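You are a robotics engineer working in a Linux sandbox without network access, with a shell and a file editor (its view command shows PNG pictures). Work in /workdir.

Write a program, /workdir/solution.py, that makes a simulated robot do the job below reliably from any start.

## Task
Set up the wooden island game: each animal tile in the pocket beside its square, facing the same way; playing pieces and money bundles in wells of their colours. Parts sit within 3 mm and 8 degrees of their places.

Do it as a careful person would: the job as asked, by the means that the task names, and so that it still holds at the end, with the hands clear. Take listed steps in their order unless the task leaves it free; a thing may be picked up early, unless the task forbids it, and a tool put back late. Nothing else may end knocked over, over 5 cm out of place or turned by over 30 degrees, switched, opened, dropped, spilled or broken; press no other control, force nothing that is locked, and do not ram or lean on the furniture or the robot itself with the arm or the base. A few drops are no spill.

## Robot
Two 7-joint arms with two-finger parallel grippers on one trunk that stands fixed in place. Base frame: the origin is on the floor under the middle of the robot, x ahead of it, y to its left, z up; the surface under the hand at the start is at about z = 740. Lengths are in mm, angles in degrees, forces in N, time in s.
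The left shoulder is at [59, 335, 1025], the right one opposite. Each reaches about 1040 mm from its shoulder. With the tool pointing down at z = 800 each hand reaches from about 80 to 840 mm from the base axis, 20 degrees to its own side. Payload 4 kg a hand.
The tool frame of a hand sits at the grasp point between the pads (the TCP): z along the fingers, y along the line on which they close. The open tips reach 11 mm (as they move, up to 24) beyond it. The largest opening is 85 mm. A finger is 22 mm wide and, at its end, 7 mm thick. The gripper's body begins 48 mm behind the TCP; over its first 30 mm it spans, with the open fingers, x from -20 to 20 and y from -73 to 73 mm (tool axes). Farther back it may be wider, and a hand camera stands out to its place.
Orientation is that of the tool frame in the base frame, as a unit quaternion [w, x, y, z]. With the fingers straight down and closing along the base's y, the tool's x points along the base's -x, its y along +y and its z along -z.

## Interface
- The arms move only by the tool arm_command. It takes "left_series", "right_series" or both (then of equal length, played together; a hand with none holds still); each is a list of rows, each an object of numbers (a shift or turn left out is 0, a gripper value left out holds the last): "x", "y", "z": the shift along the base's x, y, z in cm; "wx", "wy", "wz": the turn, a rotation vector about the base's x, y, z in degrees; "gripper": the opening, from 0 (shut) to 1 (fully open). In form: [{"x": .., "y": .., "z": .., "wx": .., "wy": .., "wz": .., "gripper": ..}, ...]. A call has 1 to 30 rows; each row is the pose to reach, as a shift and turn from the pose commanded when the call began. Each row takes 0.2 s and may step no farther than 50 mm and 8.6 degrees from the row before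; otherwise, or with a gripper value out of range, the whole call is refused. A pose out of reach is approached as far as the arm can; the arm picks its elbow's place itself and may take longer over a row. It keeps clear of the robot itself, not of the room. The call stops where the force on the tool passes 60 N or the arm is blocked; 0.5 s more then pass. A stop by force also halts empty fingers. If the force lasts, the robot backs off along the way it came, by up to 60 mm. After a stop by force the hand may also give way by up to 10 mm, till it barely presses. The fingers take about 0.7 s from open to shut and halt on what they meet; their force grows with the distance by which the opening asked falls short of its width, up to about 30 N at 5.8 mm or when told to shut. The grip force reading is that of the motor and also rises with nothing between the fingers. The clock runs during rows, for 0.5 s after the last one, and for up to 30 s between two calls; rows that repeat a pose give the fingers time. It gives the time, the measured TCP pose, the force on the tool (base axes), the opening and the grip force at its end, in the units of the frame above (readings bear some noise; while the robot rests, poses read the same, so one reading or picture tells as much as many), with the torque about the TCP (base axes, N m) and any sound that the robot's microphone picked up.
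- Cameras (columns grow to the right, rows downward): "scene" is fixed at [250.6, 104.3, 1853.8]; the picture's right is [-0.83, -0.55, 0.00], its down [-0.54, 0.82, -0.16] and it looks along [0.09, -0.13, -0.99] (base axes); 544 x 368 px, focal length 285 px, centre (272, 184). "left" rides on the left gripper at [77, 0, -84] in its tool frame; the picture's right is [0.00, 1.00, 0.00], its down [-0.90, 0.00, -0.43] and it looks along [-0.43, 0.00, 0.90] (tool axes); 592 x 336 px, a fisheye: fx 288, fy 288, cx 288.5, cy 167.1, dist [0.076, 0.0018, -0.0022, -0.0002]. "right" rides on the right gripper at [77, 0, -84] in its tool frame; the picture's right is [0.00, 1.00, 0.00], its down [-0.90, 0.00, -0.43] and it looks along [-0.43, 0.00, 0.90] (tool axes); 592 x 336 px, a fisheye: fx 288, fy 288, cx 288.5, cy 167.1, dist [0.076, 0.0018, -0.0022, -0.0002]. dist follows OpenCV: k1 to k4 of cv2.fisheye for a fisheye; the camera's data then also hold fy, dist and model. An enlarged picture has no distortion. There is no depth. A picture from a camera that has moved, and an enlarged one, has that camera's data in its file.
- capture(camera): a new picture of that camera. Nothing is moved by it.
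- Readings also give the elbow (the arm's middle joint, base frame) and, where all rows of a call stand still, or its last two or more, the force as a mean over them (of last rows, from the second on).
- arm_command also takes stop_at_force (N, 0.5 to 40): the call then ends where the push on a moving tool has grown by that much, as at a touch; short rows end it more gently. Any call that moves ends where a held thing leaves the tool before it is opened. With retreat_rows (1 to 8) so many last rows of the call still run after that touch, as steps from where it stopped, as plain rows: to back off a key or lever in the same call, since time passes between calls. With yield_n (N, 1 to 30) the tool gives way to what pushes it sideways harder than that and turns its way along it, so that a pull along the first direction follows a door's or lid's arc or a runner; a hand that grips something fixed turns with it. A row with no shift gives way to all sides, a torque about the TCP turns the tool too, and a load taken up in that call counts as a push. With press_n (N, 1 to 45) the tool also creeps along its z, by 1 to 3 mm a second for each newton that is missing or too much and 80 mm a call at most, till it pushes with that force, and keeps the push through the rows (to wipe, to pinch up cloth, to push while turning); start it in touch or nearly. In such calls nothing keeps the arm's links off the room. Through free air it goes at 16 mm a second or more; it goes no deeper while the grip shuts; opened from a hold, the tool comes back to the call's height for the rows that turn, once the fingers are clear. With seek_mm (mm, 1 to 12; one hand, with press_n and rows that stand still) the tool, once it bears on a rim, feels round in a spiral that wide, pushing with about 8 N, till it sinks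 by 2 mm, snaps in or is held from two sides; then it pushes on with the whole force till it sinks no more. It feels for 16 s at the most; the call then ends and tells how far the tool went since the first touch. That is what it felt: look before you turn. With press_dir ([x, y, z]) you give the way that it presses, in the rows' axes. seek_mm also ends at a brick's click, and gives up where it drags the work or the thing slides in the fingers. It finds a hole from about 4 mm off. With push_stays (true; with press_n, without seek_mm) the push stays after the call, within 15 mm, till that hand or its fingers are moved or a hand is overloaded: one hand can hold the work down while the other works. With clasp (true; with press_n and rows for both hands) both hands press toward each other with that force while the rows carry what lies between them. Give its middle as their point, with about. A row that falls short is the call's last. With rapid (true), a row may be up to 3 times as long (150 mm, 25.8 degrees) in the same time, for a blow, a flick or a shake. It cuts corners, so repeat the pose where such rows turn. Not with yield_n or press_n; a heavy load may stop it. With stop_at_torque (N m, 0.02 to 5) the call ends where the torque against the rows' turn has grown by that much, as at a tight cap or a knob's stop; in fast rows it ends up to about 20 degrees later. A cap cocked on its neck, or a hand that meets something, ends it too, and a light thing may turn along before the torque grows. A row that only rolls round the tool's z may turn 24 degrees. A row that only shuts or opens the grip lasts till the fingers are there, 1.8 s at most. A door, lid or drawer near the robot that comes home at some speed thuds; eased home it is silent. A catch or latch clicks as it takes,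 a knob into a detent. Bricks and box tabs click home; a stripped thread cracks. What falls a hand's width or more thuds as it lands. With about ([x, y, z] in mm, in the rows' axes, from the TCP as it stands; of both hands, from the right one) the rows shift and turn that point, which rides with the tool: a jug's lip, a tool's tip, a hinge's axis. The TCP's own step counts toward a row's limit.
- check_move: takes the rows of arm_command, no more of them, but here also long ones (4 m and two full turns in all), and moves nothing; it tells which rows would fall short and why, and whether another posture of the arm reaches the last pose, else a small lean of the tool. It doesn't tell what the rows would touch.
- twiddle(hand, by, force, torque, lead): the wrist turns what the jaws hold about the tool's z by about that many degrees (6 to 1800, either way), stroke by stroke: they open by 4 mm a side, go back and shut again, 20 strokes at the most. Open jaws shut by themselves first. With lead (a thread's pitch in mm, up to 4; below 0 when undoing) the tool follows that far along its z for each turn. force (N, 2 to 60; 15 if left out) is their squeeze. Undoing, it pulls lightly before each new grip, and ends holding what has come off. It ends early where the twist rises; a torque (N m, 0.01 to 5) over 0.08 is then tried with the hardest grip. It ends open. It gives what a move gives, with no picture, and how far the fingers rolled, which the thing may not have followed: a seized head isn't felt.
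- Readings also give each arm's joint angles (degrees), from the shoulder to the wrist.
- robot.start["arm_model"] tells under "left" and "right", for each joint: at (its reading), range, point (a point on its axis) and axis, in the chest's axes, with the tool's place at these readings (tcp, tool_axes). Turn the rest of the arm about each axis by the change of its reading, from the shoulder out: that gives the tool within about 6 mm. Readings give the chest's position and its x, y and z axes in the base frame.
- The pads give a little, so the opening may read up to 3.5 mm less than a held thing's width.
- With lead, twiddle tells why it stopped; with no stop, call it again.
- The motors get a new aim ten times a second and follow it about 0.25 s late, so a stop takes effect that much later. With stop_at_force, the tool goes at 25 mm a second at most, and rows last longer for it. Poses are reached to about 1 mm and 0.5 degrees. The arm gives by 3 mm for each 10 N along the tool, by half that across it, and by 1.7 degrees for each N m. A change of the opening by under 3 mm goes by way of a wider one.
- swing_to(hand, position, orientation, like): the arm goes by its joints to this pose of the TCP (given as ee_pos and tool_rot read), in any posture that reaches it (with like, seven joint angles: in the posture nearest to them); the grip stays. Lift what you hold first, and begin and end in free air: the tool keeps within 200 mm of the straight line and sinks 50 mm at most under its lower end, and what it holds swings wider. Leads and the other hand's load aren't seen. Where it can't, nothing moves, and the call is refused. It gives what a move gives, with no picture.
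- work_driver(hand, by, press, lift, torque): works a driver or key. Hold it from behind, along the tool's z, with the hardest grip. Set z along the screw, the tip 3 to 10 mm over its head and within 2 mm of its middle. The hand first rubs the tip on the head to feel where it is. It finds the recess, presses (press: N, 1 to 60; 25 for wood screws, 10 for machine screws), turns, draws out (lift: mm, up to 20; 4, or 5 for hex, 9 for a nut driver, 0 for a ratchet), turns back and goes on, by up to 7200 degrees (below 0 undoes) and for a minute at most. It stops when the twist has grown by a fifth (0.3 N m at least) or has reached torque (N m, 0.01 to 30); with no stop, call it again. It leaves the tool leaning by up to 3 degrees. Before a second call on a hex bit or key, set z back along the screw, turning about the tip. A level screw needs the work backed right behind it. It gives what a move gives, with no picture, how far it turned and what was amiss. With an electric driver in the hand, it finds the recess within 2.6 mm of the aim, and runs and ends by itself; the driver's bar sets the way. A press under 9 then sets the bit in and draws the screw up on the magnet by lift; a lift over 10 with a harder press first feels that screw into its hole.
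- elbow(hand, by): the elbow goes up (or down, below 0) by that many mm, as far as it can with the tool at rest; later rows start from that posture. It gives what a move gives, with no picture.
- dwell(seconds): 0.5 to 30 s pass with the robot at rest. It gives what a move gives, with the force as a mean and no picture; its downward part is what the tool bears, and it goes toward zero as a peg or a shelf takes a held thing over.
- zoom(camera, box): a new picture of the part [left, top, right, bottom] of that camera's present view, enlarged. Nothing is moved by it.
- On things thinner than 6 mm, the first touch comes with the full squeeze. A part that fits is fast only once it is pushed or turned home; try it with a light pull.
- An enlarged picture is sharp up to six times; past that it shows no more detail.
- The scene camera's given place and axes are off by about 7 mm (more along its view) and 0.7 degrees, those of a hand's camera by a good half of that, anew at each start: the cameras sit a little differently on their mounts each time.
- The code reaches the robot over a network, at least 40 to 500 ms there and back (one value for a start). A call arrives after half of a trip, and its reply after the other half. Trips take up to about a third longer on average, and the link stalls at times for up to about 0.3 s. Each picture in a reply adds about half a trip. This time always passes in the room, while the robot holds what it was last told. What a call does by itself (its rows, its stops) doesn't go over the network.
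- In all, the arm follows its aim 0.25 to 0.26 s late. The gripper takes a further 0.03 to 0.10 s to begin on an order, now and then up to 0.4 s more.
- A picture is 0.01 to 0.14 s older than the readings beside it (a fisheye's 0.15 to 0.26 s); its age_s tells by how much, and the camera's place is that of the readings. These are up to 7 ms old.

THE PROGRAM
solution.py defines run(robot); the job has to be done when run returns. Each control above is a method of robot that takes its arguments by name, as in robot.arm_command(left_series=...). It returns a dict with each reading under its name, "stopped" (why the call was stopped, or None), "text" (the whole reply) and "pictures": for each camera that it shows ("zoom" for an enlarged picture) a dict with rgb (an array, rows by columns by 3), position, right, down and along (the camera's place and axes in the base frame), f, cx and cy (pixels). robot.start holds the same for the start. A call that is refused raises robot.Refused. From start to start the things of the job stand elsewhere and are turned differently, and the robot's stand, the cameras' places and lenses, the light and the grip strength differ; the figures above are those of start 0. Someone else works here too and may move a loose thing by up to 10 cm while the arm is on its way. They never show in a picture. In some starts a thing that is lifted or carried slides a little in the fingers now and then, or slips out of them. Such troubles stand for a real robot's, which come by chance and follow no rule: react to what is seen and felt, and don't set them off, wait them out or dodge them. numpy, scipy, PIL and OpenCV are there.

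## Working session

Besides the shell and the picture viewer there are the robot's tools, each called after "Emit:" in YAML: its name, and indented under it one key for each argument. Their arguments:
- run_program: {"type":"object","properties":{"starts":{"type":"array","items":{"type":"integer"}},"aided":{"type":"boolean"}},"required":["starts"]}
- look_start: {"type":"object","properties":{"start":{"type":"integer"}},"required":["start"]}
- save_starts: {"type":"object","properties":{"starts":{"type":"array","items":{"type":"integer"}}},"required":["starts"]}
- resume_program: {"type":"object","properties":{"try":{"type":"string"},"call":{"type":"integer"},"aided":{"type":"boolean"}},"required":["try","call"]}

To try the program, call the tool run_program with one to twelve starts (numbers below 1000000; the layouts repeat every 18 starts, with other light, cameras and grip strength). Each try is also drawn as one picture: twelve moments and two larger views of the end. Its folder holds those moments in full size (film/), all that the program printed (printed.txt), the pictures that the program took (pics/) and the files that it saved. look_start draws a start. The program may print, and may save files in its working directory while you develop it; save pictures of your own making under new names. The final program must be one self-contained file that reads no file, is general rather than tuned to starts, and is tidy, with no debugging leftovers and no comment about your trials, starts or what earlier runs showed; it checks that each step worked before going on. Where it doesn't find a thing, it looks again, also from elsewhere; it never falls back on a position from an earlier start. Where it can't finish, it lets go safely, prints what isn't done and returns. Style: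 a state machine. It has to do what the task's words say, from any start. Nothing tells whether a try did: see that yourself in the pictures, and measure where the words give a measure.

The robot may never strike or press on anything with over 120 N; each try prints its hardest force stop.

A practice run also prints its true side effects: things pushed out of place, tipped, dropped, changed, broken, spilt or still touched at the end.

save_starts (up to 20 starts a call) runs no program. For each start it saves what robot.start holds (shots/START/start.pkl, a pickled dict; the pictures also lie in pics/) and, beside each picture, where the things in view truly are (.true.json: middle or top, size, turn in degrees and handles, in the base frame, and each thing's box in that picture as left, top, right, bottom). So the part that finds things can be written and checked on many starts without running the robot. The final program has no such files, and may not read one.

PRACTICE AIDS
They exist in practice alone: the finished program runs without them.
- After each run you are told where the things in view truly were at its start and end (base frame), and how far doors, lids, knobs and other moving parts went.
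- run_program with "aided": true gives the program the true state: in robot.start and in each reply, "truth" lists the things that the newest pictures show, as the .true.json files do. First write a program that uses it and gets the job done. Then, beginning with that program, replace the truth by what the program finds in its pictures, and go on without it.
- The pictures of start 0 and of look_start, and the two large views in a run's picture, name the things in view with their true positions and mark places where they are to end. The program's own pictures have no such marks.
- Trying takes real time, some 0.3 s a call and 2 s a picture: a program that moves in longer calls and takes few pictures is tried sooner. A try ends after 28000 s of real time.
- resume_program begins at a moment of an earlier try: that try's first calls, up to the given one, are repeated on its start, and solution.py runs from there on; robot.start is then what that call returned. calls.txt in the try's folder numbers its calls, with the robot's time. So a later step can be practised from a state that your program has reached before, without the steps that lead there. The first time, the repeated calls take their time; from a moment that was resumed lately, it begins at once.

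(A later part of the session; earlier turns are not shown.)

```bash
cd /workdir; grep -v 'found' runs/009_start0/printed.txt | cut -c1-250 | sed -n '1,150p'
```

```text
   0.0 SURVEY None try None #0 real 0
   9.0    swing True left [ 350.  520. 1020.] off [ 0.1 -0.4  0.2]
  16.2    swing True right [ 429.51 -450.   1026.06] off [-0.11 -0.7   0.04]
  17.3    view 0 right f 417 j [-34.3  13.6 -20.2  95.6   4.9  71.6  13.1]
  19.6    swing True right [ 619.29 -450.   1041.31] off [ 0.11  0.3  -0.61]
  20.6    view 1 right f 417 j [-26.4  21.3 -15.3  87.3  -0.1  47.7  13.6]
  24.2    swing True right [ 619.29 -150.   1041.31] off [-0.29  0.1   0.19]
  25.2    view 2 right f 417 j [  8.   24.8 -22.1  82.8  24.8  53.6 -37.8]
  27.6    swing True right [ 367.86 -150.   1040.5 ] off [-0.36 -0.3  -0.2 ]
  28.6    view 3 right f 417 j [ 34.1   0.8  -2.2 108.3   8.2  61.4 -39.6]
  33.7    swing True right [ 350. -520. 1020.] off [-0.2  0.  -0.1]
  35.6    swing True left [ 429.51  450.   1026.06] off [ 0.29 -0.5  -0.16]
  36.6    view 4 left f 417 j [-36.   14.  -22.7  95.4   5.8  71.8  11.9]
  38.8    swing True left [ 619.29  450.   1041.31] off [ 0.11 -0.3  -0.21]
  39.8    view 5 left f 417 j [-26.5  21.4 -15.4  87.1   0.   48.1  13.3]
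  43.4    swing True left [ 619.29  150.   1041.31] off [0.31 0.2  0.79]
  44.5    view 6 left f 417 j [  8.1  24.7 -22.   83.2  25.   53.1 -38. ]
  46.6    swing True left [ 367.86  150.   1040.5 ] off [-0.16  0.3   0.2 ]
  47.7    view 7 left f 417 j [ 31.7   0.9  -4.7 108.1   8.3  61.5 -39.8]
  47.7 CALIBRATE None try None #26 real 51
  55.7    swing True left [463.51  56.46 900.81] off [ 0.09  0.04 -0.31]
  56.8    view 8 left f 416 j [ 12.6  32.3 -23.6  95.2   4.6  50.3  59.8]
  56.8    boardfit (array([ 0.92, -0.39,  5.05, -0.19,  0.02, -0.05]), '0.88', 1245)
  63.0    swing True left [386.6   68.77 900.93] off [0.1  0.03 0.27]
  64.0    view 9 left f 416 j [ 52.7  21.  -13.3 135.8 -87.8 -39.6  37.2]
  64.0    boardfit (array([-0.45, -0.14,  3.3 , -0.02, -0.19, -0.02]), '0.89', 1262)
  73.4    swing True left [466.96  65.53 900.  ] off [-0.16  0.17  0.  ]
  74.3    rows 2 True  off [-0.86  1.17 -0.56] gap 85.3 F [0.  0.4 0.1]
  75.4    view 10 left f 416 j [  26.7   34.4  -17.1   93.7   21.2   55.  -103.4]
  75.4    boardfit (array([ 1.37,  2.1 ,  4.79,  0.17, -0.16, -0.05]), '0.88', 1115)
  75.4    cal [ 1.45 -3.76  4.68 -0.21 -0.02  0.12] (463.3 20.2 755.6 yaw -0.2 tilt 0.0) 0.2640300989999844
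  77.2    rows 1 True  off [-1.06 -0.53  1.4 ] gap 85.3 F [-0.7  0.6 -1.4]
  83.1    swing True left [ 350.  520. 1020.] off [ 0.   0.3 -0.3]
  87.3    swing True right [463.51 -12.46 900.81] off [ 0.09  0.26 -0.11]
  88.4    view 11 right f 416 j [ 19.4  34.4 -21.1  90.7   4.1  51.7  56.1]
  88.4    boardfit (array([ 2.03, -0.06,  1.76, -0.17,  0.23, -0.1 ]), '0.90', 1331)
  93.7    swing True right [390.99 -44.57 900.93] off [-0.09  0.07  0.07]
  94.8    view 12 right f 416 j [ 68.   19.   13.4 139.7 -55.5 -23.5  22.6]
  94.8    boardfit (array([ 0.2 , -2.05,  0.7 ,  0.19,  0.21,  0.05]), '0.91', 1388)
 102.9    swing True right [466.96 -21.53 900.  ] off [-0.06 -0.27  0.1 ]
 103.9    rows 2 True  off [ 0.44 -0.37  0.34] gap 85.4 F [-0.3 -0.3 -0.5]
 104.9    view 13 right f 416 j [  31.8   37.6  -16.5   87.2   21.2   58.8 -106.7]
 104.9    boardfit (array([-0.52, -1.02,  1.85,  0.26, -0.12, -0.11]), '0.90', 1213)
 104.9    cal [ 0.16 -1.36  2.33  0.14  0.28 -0.17] (463.1 19.3 755.0 yaw 0.1 tilt 0.0) 0.26717083560278543
 104.9    board (463.2 19.8 755.3 yaw -0.0 tilt 0.0) trays ['(464.0 -292.0 748.3 yaw 0.0 tilt 0.0)', '(464.0 332.0 748.3 yaw 0.0 tilt 0.0)'] bins ['(698.0 528.0 787.3 yaw 0.0 tilt 0.0)', '(698.0 -488.0 787.3 yaw 0.0 tilt 0.0)'] 12 [(array([ 0.16, -1.
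 104.9 TAKE_STOCK None try None #48 real 120
 104.9 SEARCH teal starfish tile try 1 #48 real 164
 138.0    rows 12 True  off [ 0.31  1.1  -0.  ] gap 85.4 F [ 0.5 -0.1  0.8]
 139.1    view 14 right f 417 j [ 36.6  23.2 -22.5 102.   40.4  49.1 -81.6]
 145.8    rows 10 True  off [-1.49  2.8  -1.3 ] gap 85.4 F [ 0.9 -0.1 -0.1]
 146.9    view 15 right f 417 j [  57.1   14.9  -30.1  115.3   39.6   57.1 -109.9]
 151.3    swing True right [ 449.81 -200.94  960.6 ] off [ 0.69 -0.16 -0.  ]
 152.4    view 16 right f 417 j [  25.8   18.7  -14.1  107.7   35.1   59.2 -109.1]
 159.9    swing True right [648.59   0.   960.6 ] off [-0.19  0.5   0.4 ]
 161.0    view 17 right f 417 j [ 27.3  41.  -16.3  69.4  32.   54.3 -53.4]
 169.0    swing True right [ 350.   -520.   1019.29] off [0.1  0.4  0.21]
 173.3    swing True left [449.81 249.06 960.6 ] off [ 0.09 -0.66 -0.1 ]
 174.4    view 18 left f 417 j [-28.5  10.8 -28.5 119.7 -23.6  37.4  68.2]
 183.1    swing True left [ 350.    520.   1019.29] off [0.4  0.3  0.01]
 188.8    swing True right [ 249.81 -200.94  960.6 ] off [ 0.49 -0.26  0.3 ]
 189.9    view 19 right f 417 j [ -43.7  -17.5  -89.5  127.     8.5   55.9 -100.1]
 196.1    swing True right [ 659.81 -200.94  960.6 ] off [-0.31 -0.16 -0.2 ]
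 197.1    view 20 right f 417 j [ 15.3  41.  -16.4  69.7  37.6  69.2 -90.6]
 206.3    swing True right [ 350.   -520.   1019.29] off [-0.2   0.1   0.21]
 209.5    swing True left [282.33 210.3  962.  ] off [-0.43 -0.5  -0.1 ]
 210.6    view 21 left f 417 j [ -4.8  -9.2 -21.6 132.4 -13.6  46.9  41.5]
 216.0    swing True left [659.81 249.06 960.6 ] off [-0.01 -0.06 -0.7 ]
 217.0    view 22 left f 417 j [-14.2  35.3 -20.2  81.2  -9.6  48.9  54.4]
 224.1    swing True left [ 350.    520.   1019.29] off [-0.4   0.1   0.11]
 228.8    swing True right [ 449.81 -425.94  960.6 ] off [-0.21 -0.16 -0.2 ]
 229.8    view 23 right f 417 j [-23.2  10.3 -27.2 120.1  38.6  41.5 -80.3]
 236.0    swing True right [ 282.33 -464.7   962.  ] off [-0.03 -0.1   0.3 ]
 237.1    view 24 right f 417 j [-52.4  -8.4 -22.7 131.8   1.2  44.7 -21.2]
 241.2    swing True right [ 350.   -520.   1019.29] off [ 0.2  -0.4  -0.09]
 247.1    swing True left [449.81 474.06 960.6 ] off [-0.01 -0.36 -0.1 ]
 248.2    view 25 left f 417 j [-51.5  19.9 -16.7 106.1 -23.6  55.4  99.3]
 258.1    swing True left [ 350.    520.   1019.29] off [ 0.1  -0.2  -0.09]
 262.5    swing True right [ 659.81 -425.94  960.6 ] off [-0.21  0.24  0.1 ]
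 263.6    view 26 right f 417 j [-11.2  35.1 -19.5  81.4  38.4  55.5 -73. ]
 269.1    swing True right [ 350.   -520.   1019.29] off [-0.2   0.1  -0.19]
 274.9    swing True left [282.33 435.3  962.  ] off [0.47 0.2  0.6 ]
 276.0    view 27 left f 417 j [-40.2  -2.6   0.6 127.5 -14.4  56.2  98.7]
 283.1    swing True left [659.81 474.06 960.6 ] off [-0.01 -0.46 -0.  ]
 284.1    view 28 left f 417 j [-34.   42.1 -17.1  67.8 -13.8  64.3  77.4]
 284.1 SEARCH teal starfish tile try 3 #100 real 375
 295.6    swing True left [558.35 390.67 960.6 ] off [-0.25  0.13 -0.1 ]
 296.6    view 29 left f 417 j [ -4.4  22.4 -13.2 101.8  35.9  47.9 -79.8]
 302.4    swing True left [768.35 390.67 960.6 ] off [ 0.25 -0.07 -0.1 ]
 303.4    view 30 left f 417 j [ -4.1  50.5 -20.1  51.7  39.2  69.2 -68.2]
 308.9    swing True left [358.35 390.67 960.6 ] off [-0.35  0.33  0.2 ]
 309.9    view 31 left f 417 j [  3.1  -2.8  -7.1 133.2  33.4  41.5 -84.1]
 317.4    swing True left [558.35 165.67 960.6 ] off [ 0.05 -0.57 -0.4 ]
 318.4    view 32 left f 417 j [  19.6   32.1  -20.5   87.1   39.6   66.5 -104.5]
 330.2    swing True left [768.35 213.79 960.6 ] off [ 0.15  0.21 -0.5 ]
 331.2    view 33 left f 417 j [ -7.7  51.  -23.7  51.7   0.9  61.7  44.7]
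 337.8    swing True left [358.35 213.79 960.6 ] off [ 0.05 -0.29 -0.2 ]
 338.9    view 34 left f 417 j [  1.2  -3.2  -2.9 133.6 -31.1  35.8  69.1]
 350.4    swing True left [558.35 -59.33 960.6 ] off [-0.25  0.53 -0.1 ]
 351.5    view 35 left f 417 j [  42.7   53.   -19.8   46.3   39.5   90.3 -108.6]
 362.8    swing True left [768.35 -11.21 960.6 ] off [-0.05  0.21 -0.3 ]
 363.9    view 36 left f 417 j [ 15.9  59.2 -20.2  33.    6.6  66.8  25.6]
 371.8    swing True left [358.35 -11.21 960.6 ] off [0.05 0.11 0.7 ]
 372.8    view 37 left f 417 j [ 28.5  12.1 -22.9 117.5  10.1  26.6  -7.9]
 379.9    swing True left [ 350.    520.   1019.29] off [ 0.    0.8  -0.29]
 384.2    swing True right [ 558.35 -284.33  960.6 ] off [-0.25  0.23 -0.3 ]
 385.3    view 38 right f 417 j [-19.3  22.9 -16.2 101.4 -20.3  43.7  68.3]
 392.6    swing True right [ 768.35 -284.33  960.6 ] off [ 0.15  0.43 -0.2 ]
 393.6    view 39 right f 417 j [-13.7  51.1 -22.7  51.1  -2.   64.   52. ]
 400.2    swing True right [ 358.35 -284.33  960.6 ] off [ 0.15 -0.17  0.4 ]
 401.3    view 40 right f 417 j [-17.3  -2.4  -2.7 132.9 -33.8  43.4  88.3]
 406.4    swing True right [ 558.35 -509.33  960.6 ] off [ 0.35 -0.17 -0.1 ]
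 407.5    view 41 right f 417 j [-46.8  33.4 -20.7  84.9 -15.5  59.9  87.2]
 418.8    swing True right [ 768.35 -461.21  960.6 ] off [-0.35 -0.29  0.3 ]
 419.9    view 42 right f 417 j [-11.3  50.6 -21.8  51.8  39.2  67.  -62.1]
 430.4    swing True right [ 358.35 -509.33  960.6 ] off [-0.55 -0.07  0.5 ]
 431.4    view 43 right f 417 j [-68.7  15.2 -19.8 113.1 -22.8  58.7 112.3]
 431.4 APPROACH black hen tile try 1 #146 real 555
 431.4    plan ('right', 'head 180 pitch 0', array([ 0.  , -0.  , 20.69]), 'w', 40.0, 'gap', 53.0, 'cost 1.2', 'final') 0.5s
 442.8    swing True right [ 349.09 -429.56  899.29] off [-0.59 -0.74  0.41]
 444.0    rows 3 True  off [-0.49 -0.64 -3.9 ] gap 85.4 F [-0.1 -0.6 -0.1]
 445.1    view 44 right f 514 j [-31.   24.2 -15.3 130.4  14.8  26.5 -62.7]
 445.1    plan ('right', 'head 180 pitch 0', array([ 0.  , -0.  , 20.69]), 'w', 40.0, 'gap', 53.0, 'cost 1.3', 'final') 0.7s
 445.1 GRIP black hen tile try 1 #150 real 571
 448.8    rows 5 True  off [ 0.    1.27 -3.37] gap 53.4 F [ 0.2 -0.7  0.7]
 450.4    rows 5 True {'stop_at_force': 4} off [ 0.78 -0.57 -0.24] gap 53.4 F [ 0.2 -0.5  0.2]
 451.4    rows 2 True {'stop_at_force': 4} off [-0.23 -0.21 -1.2 ] gap 53.4 F [-0.2 -0.2 -0.5]
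 453.2    rows 1 True  off [-0.13 -0.21 -1.  ] gap 39.7 F [-0.5  0.5 -0.8]
 453.2 CARRY black hen tile try 1 #154 real 578
 459.3    rows 26 True  off [-2.98  0.43  1.49] gap 39.7 F [-1.1 -0.4  0.1]
 459.3 ALIGN black hen tile try 1 #156 real 586
 460.3    view 45 right f 416 j [ 38.8  69.6 -47.2  46.8  44.8  76.9  18.2]
 460.3    track black hen tile ('(460.3 204.4 779.0 yaw -89.4 tilt 0.4)', array([ 0.69,  0.11, -0.43,  0.38, -0.36,  0.41]), '1.00 0.68', 'err [ 0.35  0.42 -1.05]')
 460.3    boardfit (array([ 0.59, -0.02, -0.04, -0.  ,  0.  ,  0.1 ]), '0.75', 114)
 460.3 INSERT black hen tile try 1 #158 real 589
 461.4    swing True right [463.46 204.61 784.59] off [-0.56  0.09 -0.19]
 463.8    stop #160 arm_command stopped in row 8 (right hand): the force on the tool changed by as much as was asked; the commanded pose now lies on the row's line, as far along as the tool got
 463.8    rows 8 False {'stop_at_force': 3} off [0.04 0.39 1.71] gap 39.7 F [ 0.7 -0.5  0.6]
 463.8 RELEASE black hen tile try 1 #160 real 593
 464.8    rows 1 True  off [0. 0. 0.] gap 46.0 F [-0.6 -0.2 -0.2]
 466.0    rows 3 True  off [ 1.5 -0.6 -0.6] gap 46.0 F [ 0.3 -0.3  0. ]
 467.4    rows 4 True  off [ 1.2 -0.5  0.1] gap 84.6 F [0.6 0.2 0.2]
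 468.4    view 46 right f 570 j [ 38.7  68.5 -46.9  45.3  43.4  78.5  19.2]
 468.4    boardfit (array([ 0.2 , -0.25, -0.03, -0.  , -0.01,  0.05]), '0.78', 231)
 468.4    track black hen tile ('(463.3 205.1 758.2 yaw -90.0 tilt 0.0)', array([-0.53,  0.1 ,  0.49,  0.02,  0.01, -0.01]), '1.00 1.00', 'err [0.33 0.05 0.24]')
 468.4    SEATED black hen tile err [ 0.19 -0.23 -0.21]
 468.4 APPROACH beige crab tile try 1 #165 real 599
 468.4    plan ('left', 'head 90 pitch 0', array([-0.  ,  0.  , 18.34]), 'w', 54.0, 'gap', 67.0, 'cost 1.5', 'final') 0.7s
 470.5    rows 2 True  off [-1.4  -1.7  -1.19] gap 84.6 F [ 0.6 -0.4 -1.7]
 475.7    swing True right [ 350.   -520.   1019.29] off [-0.2   0.2   0.51]
 481.8    swing True left [475.39 292.46 899.29] off [ 0.51 -0.06  0.01]
```

View /workdir/runs/009_start0/film.png

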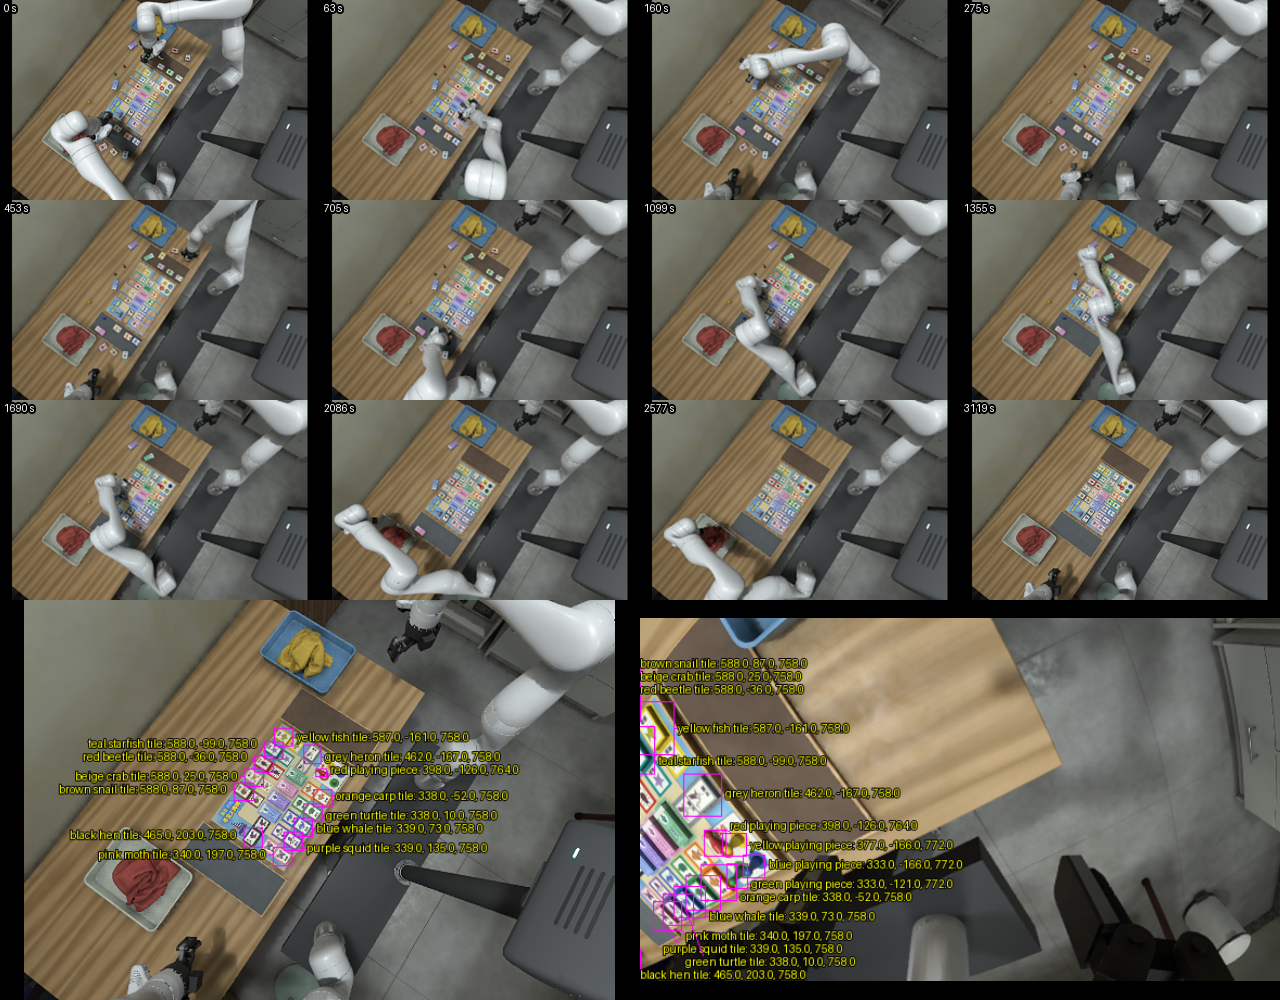

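```bash
cd /workdir; ls; wc -l src/*.py dev/*.py; cat mk.sh; ls runs; ls runs/009_start0 | head -30; cat dev/shim.py
```

```text
dev
mk.sh
pics
runs
shots
solution.py
src
start0
   221 src/a_model.py
   423 src/b_vision.py
   188 src/c_find.py
   170 src/d_arm.py
   290 src/e_plan.py
   323 src/f_job.py
    30 dev/cam.py
    14 dev/meas.py
    35 dev/sfm.py
    71 dev/shim.py
    31 dev/t1.py
    13 dev/t2.py
    49 dev/t3.py
    17 dev/t4.py
    15 dev/t5.py
     6 dev/t6.py
     6 dev/t7.py
    19 dev/t8.py
    23 dev/t9.py
     6 dev/v1.py
    37 dev/x1.py
    34 dev/x2.py
    34 dev/x3.py
    24 dev/x4.py
    72 dev/xbase.py
  2151 total
#!/bin/sh
# usage: mk.sh [extra dev files]
cd /workdir; cat src/a_model.py src/b_vision.py src/c_find.py src/d_arm.py src/e_plan.py src/f_job.py "$@" > solution.py; python3 -c "import solution"; rm -rf __pycache__
002_start1
003_start0
004_start0
005_start0
006_start0
007_start0
008_start0
009_start0
calls.txt
film
film.png
log.pkl
pics
printed.txt
solution.py


# ======== development shim (never in the final file)
import pickle as _pk, time as _tm, traceback as _tb
np.set_printoptions(precision=2, suppress=True, linewidth=200)
_L = dict(views=[], t=0.0, truth={}, job=None, t0=_tm.time(), n=0)
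def _p(*a): print('%6.1f' % _L['t'], *a)
class _Robot:
    def __init__(s, r): s.r = r; s.start = r.start; s.Refused = r.Refused; s._truth(r.start)
    def _truth(s, rep):
        t = rep.get('truth')
        if t:
            if isinstance(t, dict): t = t.get('things', [x for v in t.values() if isinstance(v, list) for x in v])
            for x in t:
                if isinstance(x, dict) and 'name' in x: _L['truth'][x['name']] = x
    def __getattr__(s, k):
        def f(**kw):
            _L['n'] += 1
            try: rep = getattr(s.r, k)(**kw)
            except s.Refused as e:
                _p('   REFUSED', k, e); raise
            _L['t'] = rep.get('time', _L['t']); s._truth(rep)
            if k == 'check_move' and 'short' in rep['text']: _p('   CHECK', rep['text'][:300])
            if rep.get('stopped'): _p('   stop #%d' % _L['n'], k, rep['stopped'][:200])
            extra = [l for l in rep['text'].split('\n') if not l.startswith(('time', 'left', 'right', 'chest', 'stopped'))] if k in ('arm_command', 'swing_to', 'dwell') else []
            if extra: _p('   text', extra)
            return rep
        return f
def _pose(P): return '(%.1f %.1f %.1f yaw %.1f tilt %.1f)' % (*P[:3, 3], bearing(P[:3, 0]), angle_between(P[:3, 2], UP))
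def _wrap(cls, name, after=None, before=None):
    old = getattr(cls, name)
    def f(self, *a, **k):
        if before: before(self, *a, **k)
        r = old(self, *a, **k)
        if after: after(r, self, *a, **k)
        return r
    f.__name__ = name
    setattr(cls, name, f)
for _n in [n for n in vars(Job) if n in 'survey calibrate take_stock search approach find_again grip carry align insert set_down release recover review finish inspect find_board nudge'.split()]:
    _wrap(Job, _n, before=lambda j, n=_n: _p(n.upper(), j.name, 'try', j.tries.get(j.name), '#%d' % _L['n'], 'real %.0f' % (_tm.time() - _L['t0'])))
def _look(v, arm, *a, **k):
    j = _L['job']; v.index = len(_L['views'])
    _L['views'].append(dict(side=arm.side, jpg=cv2.imencode('.png', v.raw)[1], given=v.given, f=v.f, centre=v.centre, tool=v.tool, gap=v.gap,
                            name=j.name, held=j.held, parts=dict(j.table.parts) if j.table else {}, truth=dict(_L['truth']), done=set(j.done)))
    _p('   view', v.index, arm.side, 'f %.0f' % v.f, 'j', arm.joints)
_wrap(Arm, 'look', after=_look)
def _err(n, P):
    t = _L['truth'].get(n)
    return '' if not t else 'err %s' % (P[:3, 3] - t['centre'])
_wrap(Table, 'find', after=lambda r, *a, **k: [_p('   found', n, _pose(f.pose), '%.2f %.2f' % (f.support, f.seen), _err(n, f.pose)) for n, f in r.items()])
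_wrap(Table, 'track', after=lambda f, t, v, n, g, *a, **k: _p('   track', n, f and (_pose(f.pose), untwist(inverse(g) @ f.pose), '%.2f %.2f' % (f.support, f.seen), _err(n, f.pose))))
_wrap(Table, 'seated', after=lambda r, t, v, n, *a, **k: _p('   SEATED' if r else '   NOT SEATED', n, _err(n, t.seat(n))))
_wrap(Table, '__init__', after=lambda r, t, *a: _p('   board', _pose(t.board), 'trays', [_pose(p) for p in t.trays], 'bins', [_pose(p) for p in t.bins], len(t.emblems), [(untwist(a.mount), a.white) for a in _L['job'].arms]))
def _plan(m, pl):
    _p('   plan', m and (m.arm.side, 'head %.0f pitch %.0f' % (heading_of(m.grip.tool), np.degrees(np.arcsin(m.grip.tool[2, 0]))), m.grip.tool[:3, 3], 'w', float(m.grip.width), 'gap', float(m.gap), 'cost %.1f' % m.cost, 'final' if m.final else 'RELAY ' + _pose(m.goal)), '%.1fs' % (_tm.time() - pl.t0))
_wrap(Planner, 'plan', before=lambda pl: setattr(pl, 't0', _tm.time()), after=_plan)
_wrap(Arm, 'follow', after=lambda r, arm, poses, gap=None, **k: _p('   rows', len(poses), r, k or '', 'off', arm.pose[:3, 3] - poses[-1][:3, 3], 'gap', arm.gap, 'F', arm.force))
_wrap(Arm, 'swing', after=lambda r, arm, pose, *a, **k: _p('   swing', r, arm.side, pose[:3, 3], 'off', arm.pose[:3, 3] - pose[:3, 3]))
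_fb = fit_board
def fit_board(view, guess, loose=False):
    f = _fb(view, guess, loose); _p('   boardfit', f and (untwist(inverse(guess) @ f.pose), '%.2f' % f.support, len(f.matches[0]))); return f
_cal = calibrate
def calibrate(s):
    r = _cal(s); _p('   cal', untwist(r[0]), _pose(r[1]), r[2]); return r
def run(robot):
    j = _L['job'] = Job(_Robot(robot))
    try: j.run()
    except Exception: print(_tb.format_exc())
    t = j.table
    _pk.dump(dict(views=_L['views'], cal={a.side: (a.mount, a.white) for a in j.arms}, table=t and {k: v for k, v in vars(t).items() if k != 'ground'}), open('log.pkl', 'wb'))
    _p('END done', len(j.done), 'tries', {k: v for k, v in j.tries.items() if v != 1}, 'real %.0f' % (_tm.time() - _L['t0']))
```

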